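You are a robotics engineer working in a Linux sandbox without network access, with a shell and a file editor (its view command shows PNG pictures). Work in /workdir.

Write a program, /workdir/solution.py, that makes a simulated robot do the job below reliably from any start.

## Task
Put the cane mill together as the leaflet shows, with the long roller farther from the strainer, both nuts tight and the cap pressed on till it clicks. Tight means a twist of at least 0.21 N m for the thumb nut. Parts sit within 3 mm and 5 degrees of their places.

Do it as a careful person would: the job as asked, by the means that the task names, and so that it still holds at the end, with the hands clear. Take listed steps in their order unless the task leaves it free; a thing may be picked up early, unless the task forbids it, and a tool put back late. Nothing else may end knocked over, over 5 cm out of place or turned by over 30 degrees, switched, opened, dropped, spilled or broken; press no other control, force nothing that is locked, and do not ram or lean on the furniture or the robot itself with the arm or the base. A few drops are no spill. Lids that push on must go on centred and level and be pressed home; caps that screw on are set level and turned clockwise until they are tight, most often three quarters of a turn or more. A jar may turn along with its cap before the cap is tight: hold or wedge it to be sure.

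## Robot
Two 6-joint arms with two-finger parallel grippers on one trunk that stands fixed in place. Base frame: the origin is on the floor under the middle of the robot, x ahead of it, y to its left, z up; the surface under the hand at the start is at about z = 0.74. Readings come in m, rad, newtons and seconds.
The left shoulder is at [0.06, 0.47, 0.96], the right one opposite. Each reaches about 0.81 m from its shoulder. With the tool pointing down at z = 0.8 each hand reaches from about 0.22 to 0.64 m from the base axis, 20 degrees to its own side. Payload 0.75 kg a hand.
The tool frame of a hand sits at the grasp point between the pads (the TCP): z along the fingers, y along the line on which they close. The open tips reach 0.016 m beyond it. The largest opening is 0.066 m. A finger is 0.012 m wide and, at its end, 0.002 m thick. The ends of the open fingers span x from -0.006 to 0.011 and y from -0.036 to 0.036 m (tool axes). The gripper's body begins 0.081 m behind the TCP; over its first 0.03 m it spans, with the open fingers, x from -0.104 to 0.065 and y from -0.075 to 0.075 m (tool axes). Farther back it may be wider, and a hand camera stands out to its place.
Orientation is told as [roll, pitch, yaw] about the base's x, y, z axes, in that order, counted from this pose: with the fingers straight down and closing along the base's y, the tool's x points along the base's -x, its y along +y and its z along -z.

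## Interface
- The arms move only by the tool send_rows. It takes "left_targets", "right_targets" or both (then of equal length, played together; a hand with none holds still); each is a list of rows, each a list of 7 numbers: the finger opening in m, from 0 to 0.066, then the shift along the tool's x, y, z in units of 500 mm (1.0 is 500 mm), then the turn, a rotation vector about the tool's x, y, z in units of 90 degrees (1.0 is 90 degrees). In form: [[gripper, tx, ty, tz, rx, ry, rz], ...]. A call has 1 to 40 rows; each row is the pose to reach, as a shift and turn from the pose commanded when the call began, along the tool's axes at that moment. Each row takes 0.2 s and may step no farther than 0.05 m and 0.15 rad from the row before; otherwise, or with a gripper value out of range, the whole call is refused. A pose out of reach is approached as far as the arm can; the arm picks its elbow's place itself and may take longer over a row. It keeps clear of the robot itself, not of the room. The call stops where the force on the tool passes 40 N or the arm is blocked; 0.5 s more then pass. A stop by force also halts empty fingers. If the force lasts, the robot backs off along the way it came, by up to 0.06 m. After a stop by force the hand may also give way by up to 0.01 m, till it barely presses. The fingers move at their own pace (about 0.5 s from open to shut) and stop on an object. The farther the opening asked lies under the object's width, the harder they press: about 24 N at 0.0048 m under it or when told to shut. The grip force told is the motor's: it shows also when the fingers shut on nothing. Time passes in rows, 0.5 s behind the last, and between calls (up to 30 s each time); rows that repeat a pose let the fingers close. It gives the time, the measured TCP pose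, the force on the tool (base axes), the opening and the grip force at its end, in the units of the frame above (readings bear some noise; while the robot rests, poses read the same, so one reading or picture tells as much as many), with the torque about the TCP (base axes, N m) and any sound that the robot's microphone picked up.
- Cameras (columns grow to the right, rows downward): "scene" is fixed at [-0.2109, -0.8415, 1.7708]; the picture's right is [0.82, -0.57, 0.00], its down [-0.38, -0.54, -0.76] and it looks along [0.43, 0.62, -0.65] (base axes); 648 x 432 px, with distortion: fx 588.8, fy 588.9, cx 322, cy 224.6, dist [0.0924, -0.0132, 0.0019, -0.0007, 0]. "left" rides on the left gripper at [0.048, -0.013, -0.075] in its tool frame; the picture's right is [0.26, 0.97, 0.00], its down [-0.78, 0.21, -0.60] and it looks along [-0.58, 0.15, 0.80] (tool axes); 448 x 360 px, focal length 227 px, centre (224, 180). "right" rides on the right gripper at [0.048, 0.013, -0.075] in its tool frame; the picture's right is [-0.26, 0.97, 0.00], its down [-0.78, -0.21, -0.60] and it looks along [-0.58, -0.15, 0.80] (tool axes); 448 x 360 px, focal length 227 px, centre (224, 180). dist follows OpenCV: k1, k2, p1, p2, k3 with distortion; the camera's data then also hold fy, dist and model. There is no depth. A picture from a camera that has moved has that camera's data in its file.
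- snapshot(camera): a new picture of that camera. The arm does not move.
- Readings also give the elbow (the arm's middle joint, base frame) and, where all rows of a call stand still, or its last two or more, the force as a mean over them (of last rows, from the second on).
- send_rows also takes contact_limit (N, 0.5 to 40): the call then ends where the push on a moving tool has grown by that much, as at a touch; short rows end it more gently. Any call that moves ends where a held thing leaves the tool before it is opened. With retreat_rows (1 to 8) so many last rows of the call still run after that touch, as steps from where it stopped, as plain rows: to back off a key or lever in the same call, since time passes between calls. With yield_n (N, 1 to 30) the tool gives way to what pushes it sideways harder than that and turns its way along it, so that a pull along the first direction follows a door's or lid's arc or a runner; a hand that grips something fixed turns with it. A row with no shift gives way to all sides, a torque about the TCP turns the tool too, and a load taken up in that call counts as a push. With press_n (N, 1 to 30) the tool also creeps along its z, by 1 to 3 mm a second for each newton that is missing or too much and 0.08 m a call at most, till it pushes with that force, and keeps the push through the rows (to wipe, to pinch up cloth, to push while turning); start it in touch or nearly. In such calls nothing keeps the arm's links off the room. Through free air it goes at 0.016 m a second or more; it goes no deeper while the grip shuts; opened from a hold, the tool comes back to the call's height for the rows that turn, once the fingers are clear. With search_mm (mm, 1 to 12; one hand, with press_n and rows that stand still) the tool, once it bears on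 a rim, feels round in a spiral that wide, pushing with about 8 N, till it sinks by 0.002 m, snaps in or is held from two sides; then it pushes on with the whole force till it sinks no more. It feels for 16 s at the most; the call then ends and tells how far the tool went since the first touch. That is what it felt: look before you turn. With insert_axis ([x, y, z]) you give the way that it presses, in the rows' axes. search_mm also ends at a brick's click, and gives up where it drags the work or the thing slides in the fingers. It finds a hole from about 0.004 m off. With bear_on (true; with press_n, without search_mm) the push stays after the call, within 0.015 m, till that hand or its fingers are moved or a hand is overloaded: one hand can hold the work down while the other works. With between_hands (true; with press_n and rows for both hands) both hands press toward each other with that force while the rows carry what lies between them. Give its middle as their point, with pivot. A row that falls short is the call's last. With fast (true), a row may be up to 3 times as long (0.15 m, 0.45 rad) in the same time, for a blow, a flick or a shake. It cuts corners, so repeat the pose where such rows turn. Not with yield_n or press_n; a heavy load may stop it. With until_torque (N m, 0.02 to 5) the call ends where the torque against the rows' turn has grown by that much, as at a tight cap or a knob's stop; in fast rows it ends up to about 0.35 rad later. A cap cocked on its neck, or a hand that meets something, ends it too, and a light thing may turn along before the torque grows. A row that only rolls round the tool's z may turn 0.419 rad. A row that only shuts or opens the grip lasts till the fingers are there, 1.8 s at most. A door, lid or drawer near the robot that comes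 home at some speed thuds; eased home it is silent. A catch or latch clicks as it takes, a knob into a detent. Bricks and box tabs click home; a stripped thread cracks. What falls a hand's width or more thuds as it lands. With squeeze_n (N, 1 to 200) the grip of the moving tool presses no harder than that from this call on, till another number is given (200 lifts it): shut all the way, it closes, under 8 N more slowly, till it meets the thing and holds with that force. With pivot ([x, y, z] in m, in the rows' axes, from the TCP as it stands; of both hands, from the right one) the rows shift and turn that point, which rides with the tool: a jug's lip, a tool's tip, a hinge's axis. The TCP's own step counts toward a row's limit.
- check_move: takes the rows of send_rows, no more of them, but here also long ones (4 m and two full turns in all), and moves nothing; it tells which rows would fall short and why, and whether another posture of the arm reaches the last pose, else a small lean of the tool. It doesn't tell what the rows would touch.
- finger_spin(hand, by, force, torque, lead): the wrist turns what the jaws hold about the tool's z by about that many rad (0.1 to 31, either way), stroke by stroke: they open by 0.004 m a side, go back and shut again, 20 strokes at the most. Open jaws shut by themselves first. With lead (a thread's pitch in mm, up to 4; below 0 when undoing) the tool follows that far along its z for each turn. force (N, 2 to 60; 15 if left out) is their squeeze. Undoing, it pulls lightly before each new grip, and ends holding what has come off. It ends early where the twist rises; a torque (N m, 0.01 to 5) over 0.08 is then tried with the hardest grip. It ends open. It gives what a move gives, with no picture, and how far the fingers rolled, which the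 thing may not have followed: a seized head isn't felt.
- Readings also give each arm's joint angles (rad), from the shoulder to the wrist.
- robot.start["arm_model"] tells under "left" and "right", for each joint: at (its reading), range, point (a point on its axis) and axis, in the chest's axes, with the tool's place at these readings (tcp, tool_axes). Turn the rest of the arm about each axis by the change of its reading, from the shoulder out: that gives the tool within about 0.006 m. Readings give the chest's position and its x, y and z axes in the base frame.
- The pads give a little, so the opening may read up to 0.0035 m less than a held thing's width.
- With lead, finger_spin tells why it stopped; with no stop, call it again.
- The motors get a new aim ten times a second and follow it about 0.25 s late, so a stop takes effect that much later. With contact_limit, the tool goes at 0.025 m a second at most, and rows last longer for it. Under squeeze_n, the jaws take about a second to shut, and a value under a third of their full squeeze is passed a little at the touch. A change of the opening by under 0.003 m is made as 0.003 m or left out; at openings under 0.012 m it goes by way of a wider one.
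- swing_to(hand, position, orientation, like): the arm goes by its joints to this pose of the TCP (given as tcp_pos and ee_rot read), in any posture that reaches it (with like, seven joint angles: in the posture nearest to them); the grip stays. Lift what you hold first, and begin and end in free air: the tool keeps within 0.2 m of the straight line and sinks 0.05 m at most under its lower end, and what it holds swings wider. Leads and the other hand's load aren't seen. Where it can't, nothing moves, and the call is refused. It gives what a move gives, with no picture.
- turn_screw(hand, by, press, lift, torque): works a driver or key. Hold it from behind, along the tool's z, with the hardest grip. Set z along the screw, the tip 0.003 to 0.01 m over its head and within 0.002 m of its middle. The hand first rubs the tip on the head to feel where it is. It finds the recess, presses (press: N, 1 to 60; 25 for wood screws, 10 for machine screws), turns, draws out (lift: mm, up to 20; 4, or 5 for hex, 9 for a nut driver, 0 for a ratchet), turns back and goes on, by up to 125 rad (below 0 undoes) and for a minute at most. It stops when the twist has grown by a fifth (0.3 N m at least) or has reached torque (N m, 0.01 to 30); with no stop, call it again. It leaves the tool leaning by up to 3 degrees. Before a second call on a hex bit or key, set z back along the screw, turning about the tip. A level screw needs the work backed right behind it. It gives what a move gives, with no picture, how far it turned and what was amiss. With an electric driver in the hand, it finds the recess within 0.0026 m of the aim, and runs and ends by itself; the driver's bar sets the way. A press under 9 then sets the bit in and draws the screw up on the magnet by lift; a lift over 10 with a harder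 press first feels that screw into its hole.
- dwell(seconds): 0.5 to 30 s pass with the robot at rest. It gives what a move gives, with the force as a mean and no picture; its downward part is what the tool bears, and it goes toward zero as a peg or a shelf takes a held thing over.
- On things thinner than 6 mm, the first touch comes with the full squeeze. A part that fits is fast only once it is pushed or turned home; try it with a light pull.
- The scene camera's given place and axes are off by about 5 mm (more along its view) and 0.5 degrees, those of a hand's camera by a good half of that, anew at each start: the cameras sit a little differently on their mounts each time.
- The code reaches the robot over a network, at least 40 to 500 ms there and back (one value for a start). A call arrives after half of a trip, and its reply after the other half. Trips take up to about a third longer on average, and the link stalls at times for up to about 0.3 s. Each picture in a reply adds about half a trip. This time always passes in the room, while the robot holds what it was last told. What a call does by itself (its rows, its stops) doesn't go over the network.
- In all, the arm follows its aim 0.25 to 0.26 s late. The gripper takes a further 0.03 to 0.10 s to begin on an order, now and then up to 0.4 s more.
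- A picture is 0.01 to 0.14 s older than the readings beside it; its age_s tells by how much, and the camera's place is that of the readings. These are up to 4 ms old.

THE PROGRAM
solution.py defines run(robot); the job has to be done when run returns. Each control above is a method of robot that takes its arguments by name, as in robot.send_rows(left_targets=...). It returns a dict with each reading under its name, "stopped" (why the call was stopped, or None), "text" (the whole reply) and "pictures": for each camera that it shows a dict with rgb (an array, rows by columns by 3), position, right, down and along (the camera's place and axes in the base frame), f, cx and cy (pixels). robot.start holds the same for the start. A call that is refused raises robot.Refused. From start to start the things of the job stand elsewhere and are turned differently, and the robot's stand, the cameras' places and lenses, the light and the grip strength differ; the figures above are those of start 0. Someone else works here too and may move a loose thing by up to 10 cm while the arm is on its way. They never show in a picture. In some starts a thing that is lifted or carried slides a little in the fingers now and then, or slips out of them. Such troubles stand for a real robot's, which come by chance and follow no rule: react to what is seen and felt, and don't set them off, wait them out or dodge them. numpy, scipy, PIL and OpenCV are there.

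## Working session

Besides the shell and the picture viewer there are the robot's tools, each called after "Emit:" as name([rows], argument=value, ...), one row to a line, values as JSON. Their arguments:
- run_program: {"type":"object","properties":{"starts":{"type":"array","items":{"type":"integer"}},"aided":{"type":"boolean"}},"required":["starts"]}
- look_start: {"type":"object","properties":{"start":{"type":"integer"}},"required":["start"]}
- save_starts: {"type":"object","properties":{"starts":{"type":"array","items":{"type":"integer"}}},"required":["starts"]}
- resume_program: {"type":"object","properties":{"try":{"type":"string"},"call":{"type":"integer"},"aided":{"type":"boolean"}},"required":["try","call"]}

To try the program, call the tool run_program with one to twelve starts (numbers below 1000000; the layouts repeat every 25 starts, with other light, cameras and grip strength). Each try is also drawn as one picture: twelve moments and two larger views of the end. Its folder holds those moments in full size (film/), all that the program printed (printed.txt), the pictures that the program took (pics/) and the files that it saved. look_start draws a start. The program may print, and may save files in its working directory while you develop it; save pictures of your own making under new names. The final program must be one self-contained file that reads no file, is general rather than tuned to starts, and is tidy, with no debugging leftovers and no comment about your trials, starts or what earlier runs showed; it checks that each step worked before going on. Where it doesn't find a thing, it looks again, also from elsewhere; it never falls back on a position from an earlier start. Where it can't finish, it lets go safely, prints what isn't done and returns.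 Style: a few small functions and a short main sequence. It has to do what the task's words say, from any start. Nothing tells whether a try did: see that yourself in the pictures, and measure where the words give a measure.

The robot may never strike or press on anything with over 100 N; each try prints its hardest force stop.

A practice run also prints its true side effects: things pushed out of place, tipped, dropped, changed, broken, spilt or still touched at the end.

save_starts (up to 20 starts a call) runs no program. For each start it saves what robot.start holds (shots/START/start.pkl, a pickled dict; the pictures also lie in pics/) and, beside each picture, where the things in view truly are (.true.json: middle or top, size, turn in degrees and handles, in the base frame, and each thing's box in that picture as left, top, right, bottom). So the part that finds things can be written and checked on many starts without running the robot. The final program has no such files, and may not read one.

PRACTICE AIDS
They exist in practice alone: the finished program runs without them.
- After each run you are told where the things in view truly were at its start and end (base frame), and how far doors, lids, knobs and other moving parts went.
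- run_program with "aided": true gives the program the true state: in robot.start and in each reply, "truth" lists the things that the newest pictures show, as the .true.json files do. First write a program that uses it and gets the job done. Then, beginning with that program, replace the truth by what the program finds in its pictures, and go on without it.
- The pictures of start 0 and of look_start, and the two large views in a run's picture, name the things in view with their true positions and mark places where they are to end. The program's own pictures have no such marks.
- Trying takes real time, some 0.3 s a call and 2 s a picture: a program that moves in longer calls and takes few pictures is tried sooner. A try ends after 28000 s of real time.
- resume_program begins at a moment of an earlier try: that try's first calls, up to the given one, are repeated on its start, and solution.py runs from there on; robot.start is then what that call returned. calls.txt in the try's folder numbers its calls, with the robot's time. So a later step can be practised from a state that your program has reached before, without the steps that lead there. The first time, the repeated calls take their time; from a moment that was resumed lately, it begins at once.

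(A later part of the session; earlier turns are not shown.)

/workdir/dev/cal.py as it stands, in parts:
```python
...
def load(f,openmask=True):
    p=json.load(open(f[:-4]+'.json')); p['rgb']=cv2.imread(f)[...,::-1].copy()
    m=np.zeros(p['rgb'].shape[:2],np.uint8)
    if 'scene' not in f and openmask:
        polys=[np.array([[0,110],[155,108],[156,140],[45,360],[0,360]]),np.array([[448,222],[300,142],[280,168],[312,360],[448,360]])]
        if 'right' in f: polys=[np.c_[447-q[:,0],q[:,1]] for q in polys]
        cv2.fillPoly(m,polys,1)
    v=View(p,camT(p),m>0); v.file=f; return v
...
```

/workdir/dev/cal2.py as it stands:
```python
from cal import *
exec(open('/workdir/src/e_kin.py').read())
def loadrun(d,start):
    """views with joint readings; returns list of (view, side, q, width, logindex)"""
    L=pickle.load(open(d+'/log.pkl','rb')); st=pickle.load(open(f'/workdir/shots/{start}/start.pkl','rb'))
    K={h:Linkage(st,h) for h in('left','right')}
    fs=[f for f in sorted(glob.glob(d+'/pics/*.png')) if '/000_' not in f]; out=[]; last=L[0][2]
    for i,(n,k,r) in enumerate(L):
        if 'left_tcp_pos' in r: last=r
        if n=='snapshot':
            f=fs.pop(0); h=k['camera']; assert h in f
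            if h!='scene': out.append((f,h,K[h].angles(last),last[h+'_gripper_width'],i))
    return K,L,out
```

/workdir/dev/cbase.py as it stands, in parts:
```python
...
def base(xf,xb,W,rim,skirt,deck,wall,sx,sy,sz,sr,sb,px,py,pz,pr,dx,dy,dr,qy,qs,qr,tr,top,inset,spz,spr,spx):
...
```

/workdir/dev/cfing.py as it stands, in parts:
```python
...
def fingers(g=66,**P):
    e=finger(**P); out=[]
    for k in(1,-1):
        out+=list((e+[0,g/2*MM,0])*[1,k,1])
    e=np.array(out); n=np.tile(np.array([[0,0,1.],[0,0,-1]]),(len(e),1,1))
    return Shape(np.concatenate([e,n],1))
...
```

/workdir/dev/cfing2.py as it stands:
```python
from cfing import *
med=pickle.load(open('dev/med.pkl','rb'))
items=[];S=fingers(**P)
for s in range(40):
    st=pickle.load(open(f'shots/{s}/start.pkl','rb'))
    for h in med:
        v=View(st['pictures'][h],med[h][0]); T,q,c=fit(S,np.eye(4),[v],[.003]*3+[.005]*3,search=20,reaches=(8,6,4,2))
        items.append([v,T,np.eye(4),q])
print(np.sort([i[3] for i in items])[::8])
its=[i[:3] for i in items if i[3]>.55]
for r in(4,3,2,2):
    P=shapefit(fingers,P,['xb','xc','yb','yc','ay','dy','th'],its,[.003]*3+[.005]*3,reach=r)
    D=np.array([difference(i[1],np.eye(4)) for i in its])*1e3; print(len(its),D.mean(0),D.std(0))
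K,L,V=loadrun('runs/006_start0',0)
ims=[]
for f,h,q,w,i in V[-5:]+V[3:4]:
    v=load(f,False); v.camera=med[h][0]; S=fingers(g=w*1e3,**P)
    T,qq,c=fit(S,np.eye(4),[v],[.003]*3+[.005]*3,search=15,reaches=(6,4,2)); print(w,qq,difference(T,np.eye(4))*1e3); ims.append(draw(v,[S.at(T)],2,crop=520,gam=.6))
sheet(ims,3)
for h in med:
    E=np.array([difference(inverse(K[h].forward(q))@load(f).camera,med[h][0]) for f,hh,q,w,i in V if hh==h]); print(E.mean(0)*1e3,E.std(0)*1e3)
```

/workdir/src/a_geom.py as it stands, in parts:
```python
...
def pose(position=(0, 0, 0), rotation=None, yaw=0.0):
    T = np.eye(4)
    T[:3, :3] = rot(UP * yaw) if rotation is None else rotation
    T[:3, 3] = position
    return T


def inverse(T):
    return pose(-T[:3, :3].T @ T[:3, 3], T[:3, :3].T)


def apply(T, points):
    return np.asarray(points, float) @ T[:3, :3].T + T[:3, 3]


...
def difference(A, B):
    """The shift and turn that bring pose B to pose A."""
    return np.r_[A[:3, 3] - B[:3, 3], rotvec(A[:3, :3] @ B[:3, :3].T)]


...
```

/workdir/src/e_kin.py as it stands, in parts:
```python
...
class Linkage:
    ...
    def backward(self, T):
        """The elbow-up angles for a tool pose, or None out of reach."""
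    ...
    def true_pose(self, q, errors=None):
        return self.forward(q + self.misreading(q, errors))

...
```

View /workdir/v/a.png

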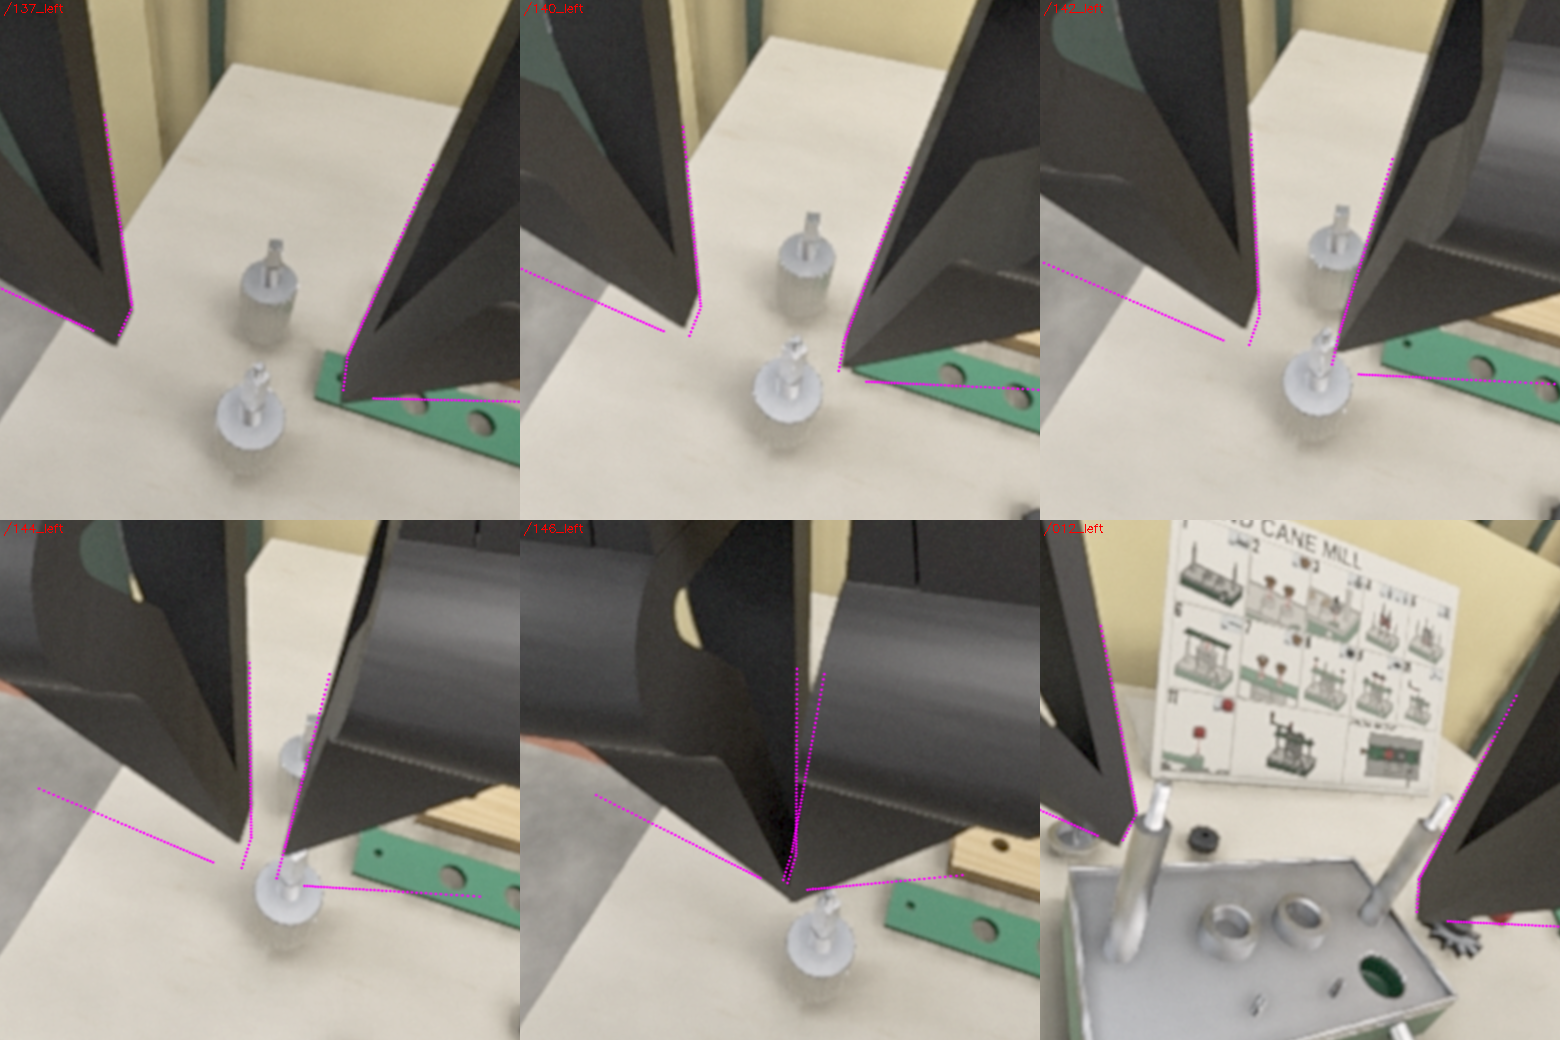

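```bash
cd /workdir; sed -i "s/^P=dict(xb=6.*/P=dict(xb=7.5,xc=-3,zt=16,yb=0,yc=0,ax=12,ay=12,dx=-10,dy=2.3,th=1,ex=0,ey=0)/" dev/cfing.py; sed -i "s/\['xb','xc','yb','yc','ay','dy','th'\]/['xb','xc','yb','yc','ay','dy','ax','dx']/; s/i\[3\]>.55/i[3]>np.median([j[3] for j in items])*.9/; s/for r in(4,3,2,2)/for r in(6,5,4,3,2,2)/; s/\[.005\]\*3,reach=r/[.002]*3,reach=r/" dev/cfing2.py; python3 dev/cfing2.py
```

```text
[0.34 0.37 0.39 0.4  0.42 0.43 0.44 0.45 0.47 0.5 ]
{'xb': 8.75, 'xc': -1.17, 'zt': 16, 'yb': 0.25, 'yc': 0.16, 'ax': 14.98, 'ay': 14.96, 'dx': -15.49, 'dy': 4.07, 'th': 1, 'ex': 0, 'ey': 0} found 0.877
66 [ 0.    0.24 -0.64  0.39  0.96  0.09] [2.09 1.53 2.52 2.17 1.23 2.68]
{'xb': 8.62, 'xc': -1.21, 'zt': 16, 'yb': 0.22, 'yc': 0.14, 'ax': 14.88, 'ay': 14.88, 'dx': -15.47, 'dy': 3.97, 'th': 1, 'ex': 0, 'ey': 0} found 0.908
66 [ 0.02  0.26 -0.2   0.01  0.76  0.9 ] [2.11 1.55 2.59 2.71 1.23 6.28]
{'xb': 8.62, 'xc': -1.21, 'zt': 16, 'yb': 0.22, 'yc': 0.14, 'ax': 14.87, 'ay': 14.91, 'dx': -15.48, 'dy': 3.98, 'th': 1, 'ex': 0, 'ey': 0} found 0.908
66 [ 0.02  0.27 -0.19  0.01  0.61  1.07] [2.11 1.56 2.6  2.66 1.5  7.23]
{'xb': 8.61, 'xc': -1.21, 'zt': 16, 'yb': 0.22, 'yc': 0.14, 'ax': 14.87, 'ay': 14.88, 'dx': -15.46, 'dy': 3.97, 'th': 1, 'ex': 0, 'ey': 0} found 0.909
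66 [ 0.02  0.27 -0.2   0.06  0.49  1.12] [2.11 1.56 2.6  2.53 1.79 7.6 ]
{'xb': 8.62, 'xc': -1.2, 'zt': 16, 'yb': 0.23, 'yc': 0.14, 'ax': 14.86, 'ay': 14.91, 'dx': -15.48, 'dy': 3.98, 'th': 1, 'ex': 0, 'ey': 0} found 0.908
66 [ 0.01  0.27 -0.18  0.12  0.4   1.16] [2.12 1.56 2.6  2.47 2.06 7.86]
{'xb': 8.61, 'xc': -1.2, 'zt': 16, 'yb': 0.23, 'yc': 0.14, 'ax': 14.86, 'ay': 14.92, 'dx': -15.48, 'dy': 3.98, 'th': 1, 'ex': 0, 'ey': 0} found 0.909
66 [ 0.01  0.27 -0.18  0.17  0.28  1.18] [2.12 1.57 2.6  2.5  2.28 8.1 ]
0.0496 0.9060055609451709 [-1.82 -0.96 -0.94 -1.48 -1.4   2.07]
0.0347 0.9235278888664722 [-1.9  -0.95 -0.79 -1.66 -1.63  2.02]
0.0195 0.9243197141984427 [-1.29 -1.15 -2.23 -2.34 -1.57  1.62]
0.009 0.9130589387210575 [-0.76 -1.29 -3.4  -1.84 -1.39  0.24]
0.0 0.3752058177303538 [-2.96  1.09 -1.88 -0.83 -0.42  0.25]
0.0659 0.8486690950304455 [-1.72 -1.02 -1.25 -0.99  0.58  1.39]
[ 0.19  0.51 -0.26  0.06 -1.4  -0.81] [0.59 0.48 0.62 2.06 2.37 2.17]
[-0.42 -0.04  0.26  0.48  0.6  -0.76] [0.46 0.46 0.4  1.09 1.2  1.88]
```

View /workdir/v/a.png

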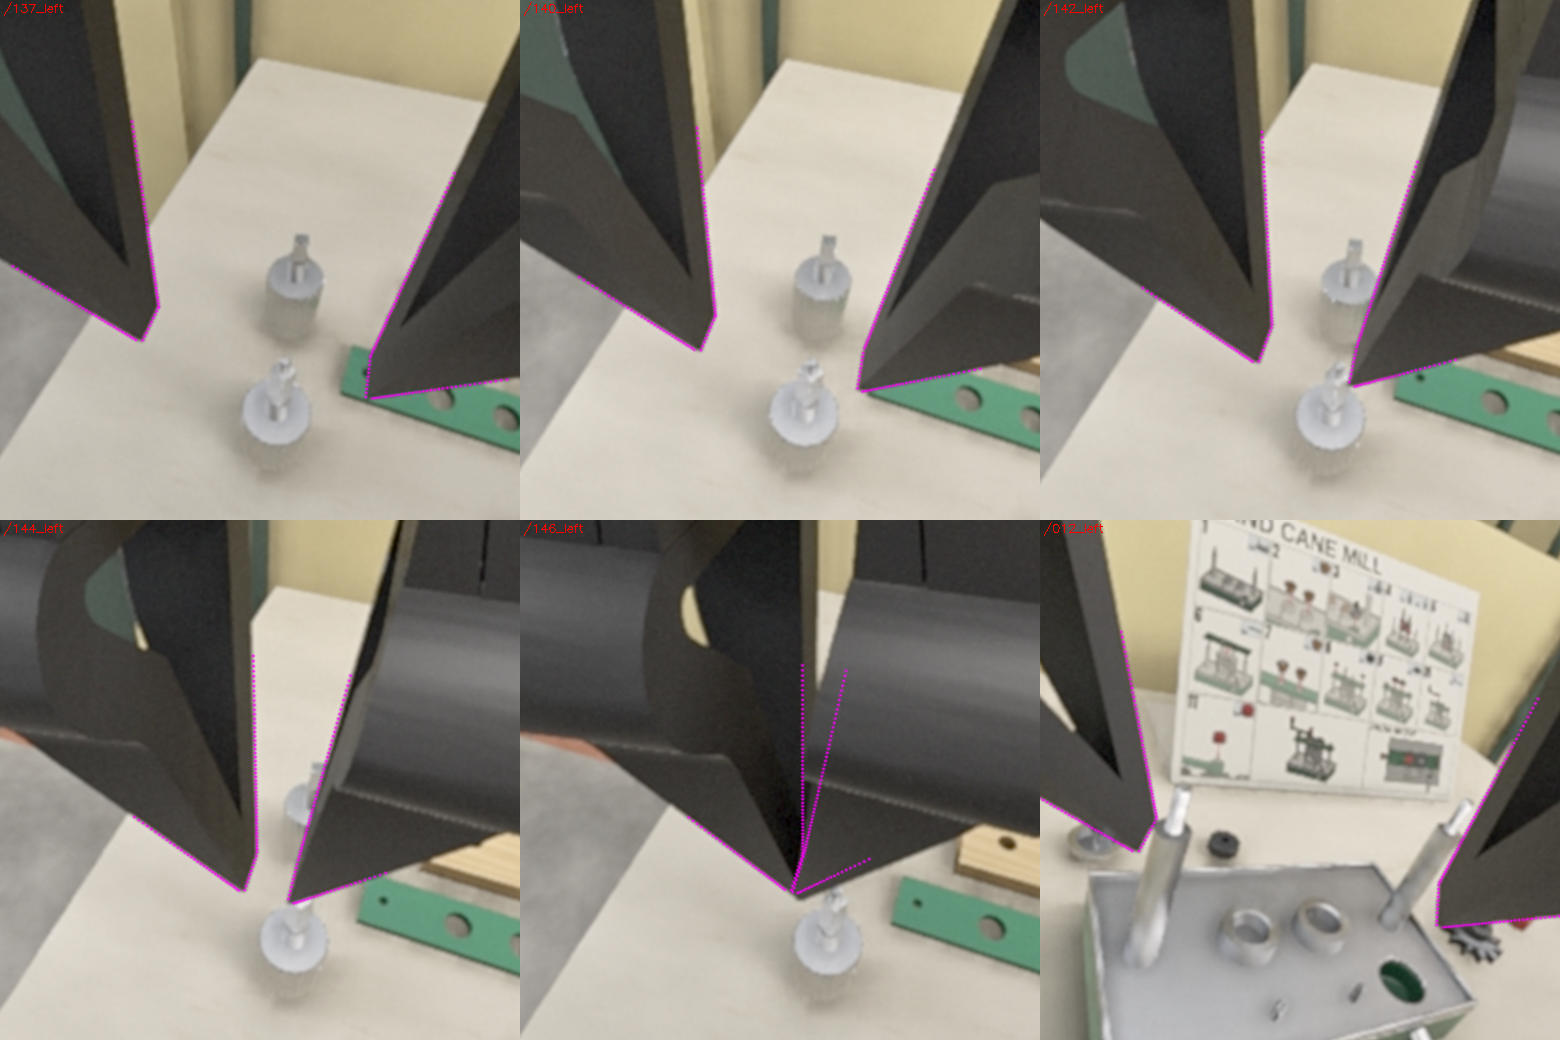

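```bash
cd /workdir
cat > dev/cal3.py <<'E'
from cfing import *
from cbase import base
FP=dict(xb=8.6,xc=-1.2,zt=16,yb=.22,yc=.14,ax=14.9,ay=14.9,dx=-15.5,dy=4,th=1,ex=0,ey=0)
BP={'xf': -76.77, 'xb': 59.26, 'W': 117.4, 'rim': 45.68, 'skirt': 34.91, 'deck': 40.22, 'wall': 2, 'sx': 0, 'sy': 27.8, 'sz': 55.03, 'sr': 19.54, 'sb': 13.66, 'px': -52.29, 'py': 27.8, 'pz': 55.5, 'pr': 2.85, 'dx': -47.59, 'dy': -73.99, 'dr': 17.29, 'qy': 94.68, 'qs': 135.35, 'qr': 9.08, 'tr': 3.9, 'top': 161, 'inset': 0.1, 'spz': 25.88, 'spr': 4.9, 'spx': -99.11}
BP={k:round(v*.978,2) for k,v in BP.items()}
def calib(K,S,G,tip,usecam=False,scale=False):
    def res(x):
        M=K.given_mount@pose(x[10:13],rot(x[13:16])); r=[]
        for q,seen,cam in S:
            s=seen.copy(); s[:3,3]*=1+x[16]*scale
            if usecam: q=K.backward(cam@inverse(K.given_mount))
            r.append(difference(K.true_pose(q,x[:10])@M@s@pose([0,0,.06]),G@pose([0,0,.06]))/([.0005]*3+[.003]*3))
        return np.r_[np.ravel(r),x[:6]/.05,x[6:10]/.03,x[13:16]/.005,(apply(M,tip)-[.004,0,.016])/.0003,x[16]]
    o=least_squares(res,np.zeros(17),loss='cauchy',f_scale=2,x_scale=.01); e=o.fun[:6*len(S)].reshape(-1,6)*([.5]*3+[3]*3)
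    return o.x,e
if __name__=='__main__':
  S=base(**BP); OUT={}
  for s,B in((0,(.47,0)),(1,(.52,0)),(8,(.42,.1))):
    K,L,V=loadrun(f'runs/006_start{s}',s); G=pose([*B,.74])
    for h in K:
        k=K[h]; VV=[(load(f),q) for f,hh,q,w,i in V[:44] if hh==h]
        fv=[load(v.file,False) for v,q in VV[:6]]
        for v in fv: v.camera=k.given_mount
        T,qq,c=fit(fingers(**FP),np.eye(4),fv,[.003]*3+[.004]*3,search=20,reaches=(8,6,4,2)); tip=apply(inverse(k.given_mount)@T,[.004,0,.016])
        cams=[v.camera for v,q in VV]
        for it in range(3):
            sg=[]
            for (v,q),cam in zip(VV,cams):
                v.camera=k.true_pose(q)@k.mount
                T,qq,c=fit(S,G,[v],[.015]*3+[.04]*3,**(dict(search=25,reaches=(8,6,4,2)) if it==0 else dict(reaches=(4,3,2))))
                sg.append((q,inverse(v.camera)@T,cam))
            x,e=calib(k,sg,G,tip,scale=True); k.errors=x[:10]; k.mount=k.given_mount@pose(x[10:13],rot(x[13:16]))
        print(s,h,'joints',e.std(0),x*1e3); OUT[s,h]=(k.errors,k.mount)
        x,e=calib(k,sg,G,tip,True,True); print(s,h,'camera',e.std(0),x[-1]*1e3)
  pickle.dump(OUT,open('dev/calib.pkl','wb'))
E
time python3 dev/cal3.py
```

```text
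0 left joints [0.77 1.   1.23 6.36 4.26 4.46] [   0.17  -16.67   17.33  -23.4   -28.1   -71.75    6.68   13.61   55.79 -134.51    0.49   -2.54   -0.27    2.82    2.35    1.1     0.22]
0 left camera [0.44 0.81 0.86 5.1  4.86 3.15] 1.4698644003584511
0 right joints [0.53 0.39 0.85 4.06 9.9  2.95] [-10.27   2.1   16.5   30.28 -14.   -18.16   0.08 -10.32   2.65 -15.77   0.35  -2.1   -1.77  -0.46  -2.61  -2.06  -2.38]
0 right camera [0.52 0.34 0.76 4.5  9.92 2.26] -1.9529614193555396
1 left joints [0.89 0.69 1.54 4.98 7.74 4.81] [-37.11 -15.98  12.78  71.24 -35.64 -28.48  31.34  -8.05 168.68  -7.49  -1.34   2.14   0.85  -5.24   1.63   1.3   19.58]
1 left camera [0.83 0.59 1.44 5.19 7.4  4.67] 18.70804173046857
1 right joints [0.63 0.52 1.07 3.05 4.47 2.54] [ -0.12  33.65 -19.71 -10.97  22.78 -48.24 -36.02   8.18 -12.35  99.76   0.64   0.36  -2.96  -6.19   3.04   2.06  -1.25]
1 right camera [0.5  0.55 1.04 3.39 4.62 2.63] -2.3892332899827626
8 left joints [0.79 0.75 1.57 5.75 5.86 3.1 ] [ 29.24 -16.29  22.23 -74.55 -16.51  14.48  11.75  12.41   9.55   2.19   1.2   -3.04  -0.5    0.11  -3.17  -2.05 -19.52]
8 left camera [0.46 0.56 1.52 5.84 4.96 1.8 ] -19.898214246764127
8 right joints [0.59 0.33 0.89 3.26 3.4  3.67] [ 22.39  10.86  -0.39 -49.55 -11.63  14.61  -3.23 -11.18   0.72 -30.    -0.18  -0.19   4.63   3.37   1.3    1.37  -0.1 ]
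8 right camera [0.31 0.43 0.62 3.96 2.71 2.37] -2.0315079882937863
real	1m23.911s
user	1m19.534s
sys	0m0.482s
```

```bash
cd /workdir && ls -la . src dev runs v | head -150
```

```text
.:
total 60
drwxr-xr-x  9 agent agent 4096 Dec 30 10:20 .
drwxr-xr-x 22 root  root  4096 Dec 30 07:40 ..
drwxr-xr-x  2 agent agent 4096 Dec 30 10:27 dev
-rw-r--r--  1 agent agent 1028 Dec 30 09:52 lay.py
-rw-r--r--  1 agent agent  465 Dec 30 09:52 lay2.py
drwxr-xr-x  2 agent agent 4096 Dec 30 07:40 pics
-rw-r--r--  1 agent agent 1145 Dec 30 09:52 plot.py
drwxr-xr-x  8 agent agent 4096 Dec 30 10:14 runs
drwxr-xr-x 42 agent agent 4096 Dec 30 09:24 shots
-rw-r--r--  1 agent agent 6273 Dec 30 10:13 solution.py
drwxr-xr-x  2 agent agent 4096 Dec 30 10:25 src
drwxr-xr-x  3 agent agent 4096 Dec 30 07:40 start0
drwxr-xr-x  2 agent agent 4096 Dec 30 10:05 v

dev:
total 1096
drwxr-xr-x 2 agent agent   4096 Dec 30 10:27 .
drwxr-xr-x 9 agent agent   4096 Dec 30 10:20 ..
-rw-r--r-- 1 agent agent    814 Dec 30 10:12 an1.py
-rw-r--r-- 1 agent agent    653 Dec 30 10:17 an2.py
-rw-r--r-- 1 agent agent   1890 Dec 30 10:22 an3.py
-rw-r--r-- 1 agent agent   2016 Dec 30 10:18 ba.py
-rw-r--r-- 1 agent agent   3098 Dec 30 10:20 cal.py
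-rw-r--r-- 1 agent agent    685 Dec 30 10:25 cal2.py
-rw-r--r-- 1 agent agent   2325 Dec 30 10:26 cal3.py
-rw-r--r-- 1 agent agent   1801 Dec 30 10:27 calib.pkl
-rw-r--r-- 1 agent agent  67594 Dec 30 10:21 camtrue.pkl
-rw-r--r-- 1 agent agent   1828 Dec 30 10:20 cbase.py
-rw-r--r-- 1 agent agent   1181 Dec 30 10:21 cbase2.py
-rw-r--r-- 1 agent agent   1478 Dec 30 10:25 cfing.py
-rw-r--r-- 1 agent agent   1144 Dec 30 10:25 cfing2.py
-rw-r--r-- 1 agent agent 968273 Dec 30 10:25 med.pkl
-rw-r--r-- 1 agent agent    856 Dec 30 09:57 mont.py
-rw-r--r-- 1 agent agent    830 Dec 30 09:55 x2.py
-rw-r--r-- 1 agent agent   1864 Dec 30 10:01 x3.py
-rw-r--r-- 1 agent agent   1729 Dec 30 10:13 x4.py
-rw-r--r-- 1 agent agent   4544 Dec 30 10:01 xlib.py

runs:
total 32
drwxr-xr-x 8 agent agent 4096 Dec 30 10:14 .
drwxr-xr-x 9 agent agent 4096 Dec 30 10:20 ..
drwxr-xr-x 4 agent agent 4096 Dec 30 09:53 003_start0
drwxr-xr-x 4 agent agent 4096 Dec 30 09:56 004_start0
drwxr-xr-x 4 agent agent 4096 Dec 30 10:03 005_start0
drwxr-xr-x 4 agent agent 4096 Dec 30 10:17 006_start0
drwxr-xr-x 4 agent agent 4096 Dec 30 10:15 006_start1
drwxr-xr-x 4 agent agent 4096 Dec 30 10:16 006_start8

src:
total 28
drwxr-xr-x 2 agent agent 4096 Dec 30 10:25 .
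drwxr-xr-x 9 agent agent 4096 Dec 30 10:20 ..
-rw-r--r-- 1 agent agent 1485 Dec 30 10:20 a_geom.py
-rw-r--r-- 1 agent agent 3490 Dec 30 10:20 b_shape.py
-rw-r--r-- 1 agent agent 7276 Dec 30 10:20 d_fit.py
-rw-r--r-- 1 agent agent 3752 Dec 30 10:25 e_kin.py

v:
total 18728
drwxr-xr-x 2 agent agent    4096 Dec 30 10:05 .
drwxr-xr-x 9 agent agent    4096 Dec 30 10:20 ..
-rw-r--r-- 1 agent agent 1639493 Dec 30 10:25 a.png
-rw-r--r-- 1 agent agent 1777178 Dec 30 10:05 b.png
-rw-r--r-- 1 agent agent  774880 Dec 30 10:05 c.png
-rw-r--r-- 1 agent agent 1808044 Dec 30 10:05 d.png
-rw-r--r-- 1 agent agent  166145 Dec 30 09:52 lay.png
-rw-r--r-- 1 agent agent 3571339 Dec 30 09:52 m0.png
-rw-r--r-- 1 agent agent 3626249 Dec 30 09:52 m1.png
-rw-r--r-- 1 agent agent 3649281 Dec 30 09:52 m2.png
-rw-r--r-- 1 agent agent 2139395 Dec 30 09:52 s0.png
```

```bash
cd /workdir && cat src/a_geom.py src/b_shape.py src/d_fit.py src/e_kin.py
```

```text
import cv2
import numpy as np
from scipy.spatial.transform import Rotation

# ---------------------------------------------------------------- poses
# Poses are 4 x 4 matrices; lengths are in metres unless a name or a comment says mm.

MM = 1e-3
TABLE_Z = 0.74
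UP = np.array([0.0, 0.0, 1.0])
FINGERS_DOWN = np.diag([-1.0, 1.0, -1.0])


def rot(vector):
    return cv2.Rodrigues(np.asarray(vector, float))[0]


def rotvec(matrix):
    return Rotation.from_matrix(matrix[:3, :3]).as_rotvec()


def pose(position=(0, 0, 0), rotation=None, yaw=0.0):
    T = np.eye(4)
    T[:3, :3] = rot(UP * yaw) if rotation is None else rotation
    T[:3, 3] = position
    return T


def inverse(T):
    return pose(-T[:3, :3].T @ T[:3, 3], T[:3, :3].T)


def apply(T, points):
    return np.asarray(points, float) @ T[:3, :3].T + T[:3, 3]


def moved(T, shift=(0, 0, 0), turn=(0, 0, 0)):
    """T shifted, and turned about its own origin, along the world's axes."""
    return pose(T[:3, 3] + shift, rot(turn) @ T[:3, :3])


def difference(A, B):
    """The shift and turn that bring pose B to pose A."""
    return np.r_[A[:3, 3] - B[:3, 3], rotvec(A[:3, :3] @ B[:3, :3].T)]


def unit(v):
    return v / np.maximum(np.linalg.norm(v, axis=-1, keepdims=True), 1e-12)


def wrap(angle, period=2 * np.pi):
    return (angle + period / 2) % period - period / 2


def yaw_of(T):
    return np.arctan2(T[1, 0] - T[0, 1], T[0, 0] + T[1, 1])


def tilt_of(T):
    return np.arccos(np.clip(T[2, 2], -1, 1))


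# ---------------------------------------------------------------- shapes

class Shape:
    """Edges, each with the normals of the two faces that meet there, and convex solids."""
    PLANES = 14

    def __init__(self, edges=None, solids=None):
        self.edges = np.zeros((0, 4, 3)) if edges is None else edges
        self.solids = np.zeros((0, self.PLANES, 4)) if solids is None else solids

    def __add__(self, other):
        return Shape(np.r_[self.edges, other.edges], np.r_[self.solids, other.solids])

    def at(self, T):
        edges = self.edges @ T[:3, :3].T
        edges[:, :2] += T[:3, 3]
        return Shape(edges, self.solids @ inverse(T))

    def shifted(self, x=0, y=0, z=0):
        return self.at(pose(np.array([x, y, z]) * MM))

    def blind(self):
        """The same solids without edges: they hide things but are not looked for."""
        return Shape(solids=self.solids)


def polygon(n, phase=0.0):
    angles = phase + 2 * np.pi * np.arange(n) / n
    return np.c_[np.cos(angles), np.sin(angles)]


def rectangle(x0, x1, y0, y1):
    return np.array([[x0, y0], [x1, y0], [x1, y1], [x0, y1]], float)


def faces(outline, levels):
    rings = np.array([np.c_[outline * scale, np.full(len(outline), z)] for scale, z in levels]) * MM
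    along = np.roll(rings, -1, 1) - rings
    return rings, unit(np.cross(along[:-1] + along[1:], rings[1:] - rings[:-1]))


def loft(outline, levels, solid=True):
    """An outline (mm) drawn at each (scale, height), from the bottom up."""
    rings, sides = faces(outline, levels)
    lid = np.tile(UP, (1, len(outline), 1))
    normals = np.r_[-lid, sides, lid]
    around = np.stack([rings, np.roll(rings, -1, 1), normals[:-1], normals[1:]], 2)
    upward = np.stack([rings[:-1], rings[1:], np.roll(sides, 1, 1), sides], 2)
    shape = Shape(np.r_[around.reshape(-1, 4, 3), upward.reshape(-1, 4, 3)])
    if solid:
        rings, sides = faces(outline[::max(1, len(outline) // 12)], levels)
        for low, high, side in zip(rings[:-1], rings[1:], sides):
            if high[0, 2] > low[0, 2]:
                planes = np.r_[np.c_[side, -np.sum(side * low, 1)], [[0, 0, -1, low[0, 2]], [0, 0, 1, -high[0, 2]]]]
                shape += Shape(solids=np.resize(planes, (1, Shape.PLANES, 4)))
    return shape


def turned(*levels):
    """A body of revolution from (radius, height) pairs."""
    return loft(polygon(36), levels)


def block(x0, x1, y0, y1, z0, z1):
    return loft(rectangle(x0, x1, y0, y1), [(1, z0), (1, z1)])


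def mouth(outline, z):
    """The rim of a hole in a face that looks up."""
    ring = np.c_[outline, np.full(len(outline), z)] * MM
    up = np.tile(UP, (len(ring), 1))
    return Shape(np.stack([ring, np.roll(ring, -1, 0), up, -up], 1))


def bore(radius, z):
    return mouth(polygon(24) * radius, z)


def hidden(solids, eye, points, margin=0.0007):
    """Whether a solid stands between the eye and each point."""
    covered = np.zeros(len(points), bool)
    rays = (points - eye).astype(np.float32)
    end = 1 - margin / np.linalg.norm(rays, axis=1)
    for planes in solids.astype(np.float32):
        gap = (planes[:, :3] @ eye.astype(np.float32) + planes[:, 3] + 0.0002)[:, None]
        rate = planes[:, :3] @ rays.T
        with np.errstate(divide="ignore", invalid="ignore"):
            t = -gap / rate
        enter = np.where(rate < 0, t, 0).max(0)
        leave = np.minimum(np.where(rate >= 0, t, 1).min(0), end)
        covered |= enter < leave
    return covered


# ---------------------------------------------------------------- fitting shapes to pictures

class View:
    """A picture, the pose of its camera and what is known to block its sight."""

    def __init__(self, picture, camera, mask=None):
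        self.rgb, self.camera = picture["rgb"], camera
        self.focal = np.array([picture["f"], picture.get("fy", picture["f"])])
        self.centre = np.array([picture["cx"], picture["cy"]]) - 0.5
        if "dist" in picture:
            K = np.array([[self.focal[0], 0, self.centre[0]], [0, self.focal[1], self.centre[1]], [0, 0, 1]])
            self.rgb = cv2.undistort(self.rgb, K, np.asarray(picture["dist"], float))
        self.mask = np.zeros(self.rgb.shape[:2], bool) if mask is None else mask
        smooth = cv2.GaussianBlur(self.rgb.astype(np.float32), (0, 0), 0.7)
        colour = smooth @ np.array([[0.33, 0.8, 0.4], [0.34, -0.8, 0.4], [0.33, 0, -0.8]], np.float32)
        gain = 1 / (25 + 0.5 * cv2.GaussianBlur(colour[..., 0], (0, 0), 6))[..., None]
        self.slopes = [cv2.Sobel(colour, -1, dx, 1 - dx, scale=1 / 8) * gain for dx in (1, 0)]

    @property
    def eye(self):
        return self.camera[:3, 3]

    def project(self, points):
        local = (points - self.eye) @ self.camera[:3, :3]
        depth = np.maximum(local[..., 2:], 1e-3)
        return local[..., :2] / depth * self.focal + self.centre

    def cast(self, pixels, height):
        """Where the rays through these pixels meet a level plane."""
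        flat = (np.asarray(pixels, float) - self.centre) / self.focal
        rays = np.concatenate([flat, np.ones_like(flat[..., :1])], -1) @ self.camera[:3, :3].T
        return self.eye + rays * ((height - self.eye[2]) / np.minimum(rays[..., 2:], -1e-3))

    def shows(self, pixels, border=2):
        size = np.array(self.mask.shape[::-1])
        index = np.clip(np.rint(pixels), 0, size - 1).astype(int)
        return np.all((pixels >= border) & (pixels < size - 1 - border), -1) & ~self.mask[index[..., 1], index[..., 0]]

    def contrast(self, pixels, normals):
        """The strength of an edge across the normals, at rows of pixels."""
        pixels = pixels.astype(np.float32)
        dx, dy = (cv2.remap(s, pixels[..., 0], pixels[..., 1], cv2.INTER_LINEAR) for s in self.slopes)
        across = np.linalg.norm(dx * normals[:, None, :1] + dy * normals[:, None, 1:], axis=-1)
        along = np.linalg.norm(dy * normals[:, None, :1] - dx * normals[:, None, 1:], axis=-1)
        return np.maximum(across - 0.6 * along, 0)


def outline(shape, view, others=None, spacing=3.0):
    """Points on the edges that the camera can see, their normals in the picture and their edges' numbers."""
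    a, b, first, second = shape.edges.transpose(1, 0, 2)
    sight = view.eye - (a + b) / 2
    front = [np.sum(n * sight, 1) > 0 for n in (first, second)]
    sharp = np.sum(first * second, 1) < 0.75
    ahead = np.maximum((a - view.eye) @ view.camera[:3, 2], (b - view.eye) @ view.camera[:3, 2]) > 0.03
    drawn = np.flatnonzero(ahead & ((front[0] != front[1]) | (sharp & front[0])))
    lengths = np.minimum(np.linalg.norm(view.project(b[drawn]) - view.project(a[drawn]), axis=1), 600)
    ends = np.cumsum(lengths)
    marks = np.arange(spacing / 2, ends[-1] if len(ends) else 0, spacing)
    which = np.searchsorted(ends, marks)
    edge = drawn[which]
    points = b[edge] + (a[edge] - b[edge]) * ((ends[which] - marks) / lengths[which])[:, None]
    keep = view.shows(view.project(points)) & ((points - view.eye) @ view.camera[:3, 2] > 0.03)
    points, edge = points[keep], edge[keep]
    keep = ~hidden(shape.solids if others is None else np.r_[shape.solids, others.solids], view.eye, points)
    points, edge = points[keep], edge[keep]
    step = unit(view.project(points + 1e-4 * unit(b[edge] - a[edge])) - view.project(points))
    return points, step[:, ::-1] * [1, -1], edge


def edge_peaks(view, pixels, normals, reach):
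    """The places and strengths of the edges along each normal."""
    steps = np.arange(-reach - 1, reach + 1.1, 0.5)
    rows = pixels[:, None] + normals[:, None] * steps[:, None]
    strength = view.contrast(rows, normals)
    left, mid, right = strength[:, :-2], strength[:, 1:-1], strength[:, 2:]
    peak = (mid > left) & (mid >= right) & (mid > 0.012) & view.shows(rows[:, 1:-1], 1)
    places = steps[1:-1] + 0.25 * (left - right) / np.minimum(left - 2 * mid + right, -1e-9)
    return np.where(peak, places, 0), np.where(peak, mid / (mid + 0.04), 0)


def best_shift(view, pixels, normals, reach):
    """The shift in the picture that lays an outline best on its edges."""
    pick = slice(None, None, max(1, len(pixels) // 160))
    steps = np.arange(-reach, reach + 0.1, 1.5)
    shifts = np.stack(np.meshgrid(steps, steps), -1).reshape(-1, 2)
    strength = view.contrast(pixels[pick, None] + shifts, normals[pick])
    score = np.mean(strength / (strength + 0.05), 0)
    return shifts[np.argmax(score * (1 - 0.1 * np.sum(shifts ** 2, 1) / reach ** 2))]


def pixel_jacobian(view, points, origin):
    """How the points' pixels move with a shift and a turn about the origin."""
    local = (points - view.eye) @ view.camera[:3, :3]
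    axes = view.camera[:3, :3].T
    shift = (axes[:2] - (local[:, :2] / local[:, 2:])[..., None] * axes[2]) * (view.focal / local[:, 2:])[..., None]
    return np.concatenate([shift, np.cross((points - origin)[:, None], shift)], -1)


def fit(shape, guess, views, doubt, others=None, search=0, reaches=(5, 3, 2)):
    """The pose near the guess at which a shape's edges lie on those in the views.

    doubt holds the guess's standard errors (shift, turn), or their covariance. Also gives the
    share of the outline that was found and the number of outline points in sight.
    """
    doubt = np.asarray(doubt, float)
    prior = np.linalg.inv(doubt if doubt.ndim == 2 else np.diag(doubt ** 2))
    T, found, count = guess, 0.0, 0
    for reach in reaches:
        rows = []
        for view in views:
            points, normals, _ = outline(shape.at(T), view, others)
            if len(points) >= 8:
                pixels = view.project(points)
                shift = best_shift(view, pixels, normals, search) if search else np.zeros(2)
                places, weights = edge_peaks(view, pixels + shift, normals, reach)
                J = np.einsum("ni,nij->nj", normals, pixel_jacobian(view, points, T[:3, 3]))
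                rows.append((J, places + (normals @ shift)[:, None], weights, normals @ shift))
        if not rows:
            return T, 0.0, 0
        J, places, weights, expected = (np.concatenate(column) for column in zip(*rows))
        index, offset = np.arange(len(J)), difference(guess, T)
        for width in np.geomspace(0.7 * reach, max(0.2 * reach, 0.7), 6):
            likely = weights * np.exp(-0.5 * ((places - expected[:, None]) / width) ** 2)
            best = likely.argmax(1)
            weighted = J.T * likely[index, best] * 0.5
            step = np.linalg.solve(weighted @ J + prior, weighted @ places[index, best] + prior @ offset)
            expected = J @ step
        T, search = moved(T, step[:3], step[3:]), 0
        found, count = np.mean(np.max(weights * (np.abs(places - expected[:, None]) < 1.0), 1)), len(J)
    return T, found, count


# ---------------------------------------------------------------- an arm's geometry

JOINTS = [0, 1, 3, 4, 5, 6]
JOINT_AXES = np.array([UP, [0, 1, 0], [0, 1, 0], UP, [0, 1, 0], UP])


def camera_pose(picture):
    axes = np.array([picture["right"], picture["down"], picture["along"]]).T
    return pose(picture["position"], Rotation.from_matrix(axes).as_matrix())


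class Linkage:
    """An arm's links, with the errors of its joint readings and of its camera's mount.

    Angles are counted from the arm standing straight up, the same way round for both arms.
    """

    def __init__(self, start, side):
        model = start["arm_model"][side]
        self.side = side
        axes, points = unit(np.array(model["axis"])[JOINTS]), np.array(model["point"])[JOINTS]
        T, upright, directions = np.eye(4), [], []
        for axis, point, angle in zip(axes, points, np.array(model["at"])[JOINTS]):
            upright.append(apply(T, point))
            directions.append(T[:3, :3] @ axis)
            T = T @ pose(point, rot(-angle * axis)) @ pose(-point)
        self.signs = np.sign(np.sum(directions * JOINT_AXES, 1))
        self.limits = np.sort(np.array(model["range"])[JOINTS] * self.signs[:, None], 1)
        self.shoulder = upright[1] + start["chest position"]
        self.upper = (upright[2] - upright[1]) * [1, 0, 1]
        self.fore = upright[4][2] - upright[2][2]
        self.hand = apply(T, model["tcp"])[2] - upright[4][2]
        self.given_mount = inverse(self.forward(self.angles(start))) @ camera_pose(start["pictures"][side])
        self.mount = self.given_mount
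        self.errors = np.zeros(10)

    def angles(self, reply):
        return np.array(reply[self.side + "_joint angles"])[JOINTS] * self.signs

    def frames(self, q):
        T, out = np.eye(4), []
        for link, axis, angle in zip((self.shoulder, 0 * UP, self.upper, self.fore * UP, 0 * UP, 0 * UP), JOINT_AXES, q):
            T = T @ pose(link, rot(axis * angle))
            out.append(T)
        return out + [T @ pose(self.hand * UP)]

    def forward(self, q):
        return self.frames(q)[-1]

    def backward(self, T):
        """The elbow-up angles for a tool pose, or None out of reach."""
        wrist = T[:3, 3] - self.hand * T[:3, 2] - self.shoulder
        span, upper = np.linalg.norm(wrist), np.linalg.norm(self.upper)
        bend = (span ** 2 - upper ** 2 - self.fore ** 2) / (2 * upper * self.fore)
        if abs(bend) >= 1:
            return None
        bend, offset = np.arccos(bend), np.arctan2(self.upper[0], self.upper[2])
        waist = np.arctan2(wrist[1], wrist[0])
        lift = np.arccos(wrist[2] / span) - np.arctan2(self.fore * np.sin(bend), upper + self.fore * np.cos(bend))
        R = (rot(UP * waist) @ rot([0, lift + bend, 0])).T @ T[:3, :3]
        return np.array([waist, lift - offset, bend + offset,
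                         np.arctan2(R[1, 2], R[0, 2]), np.arccos(np.clip(R[2, 2], -1, 1)), np.arctan2(R[2, 1], -R[2, 0])])

    def loads(self, q):
        """The lever (m) of the hand's weight about each joint."""
        frames = self.frames(q)
        weight = apply(frames[-1], [0, 0, -0.1])
        return np.array([-np.cross(F[:3, :3] @ axis, weight - F[:3, 3])[2] for F, axis in zip(frames, JOINT_AXES)])

    def misreading(self, q, errors=None):
        errors = self.errors if errors is None else errors
        return errors[:6] + np.r_[0, errors[6:], 0] * self.loads(q)

    def true_pose(self, q, errors=None):
        return self.forward(q + self.misreading(q, errors))

    def readings_for(self, T):
        """What the joints read when the tool is truly at T, or None."""
        q = self.backward(T)
        return None if q is None else q - self.misreading(q - self.errors[:6])
```

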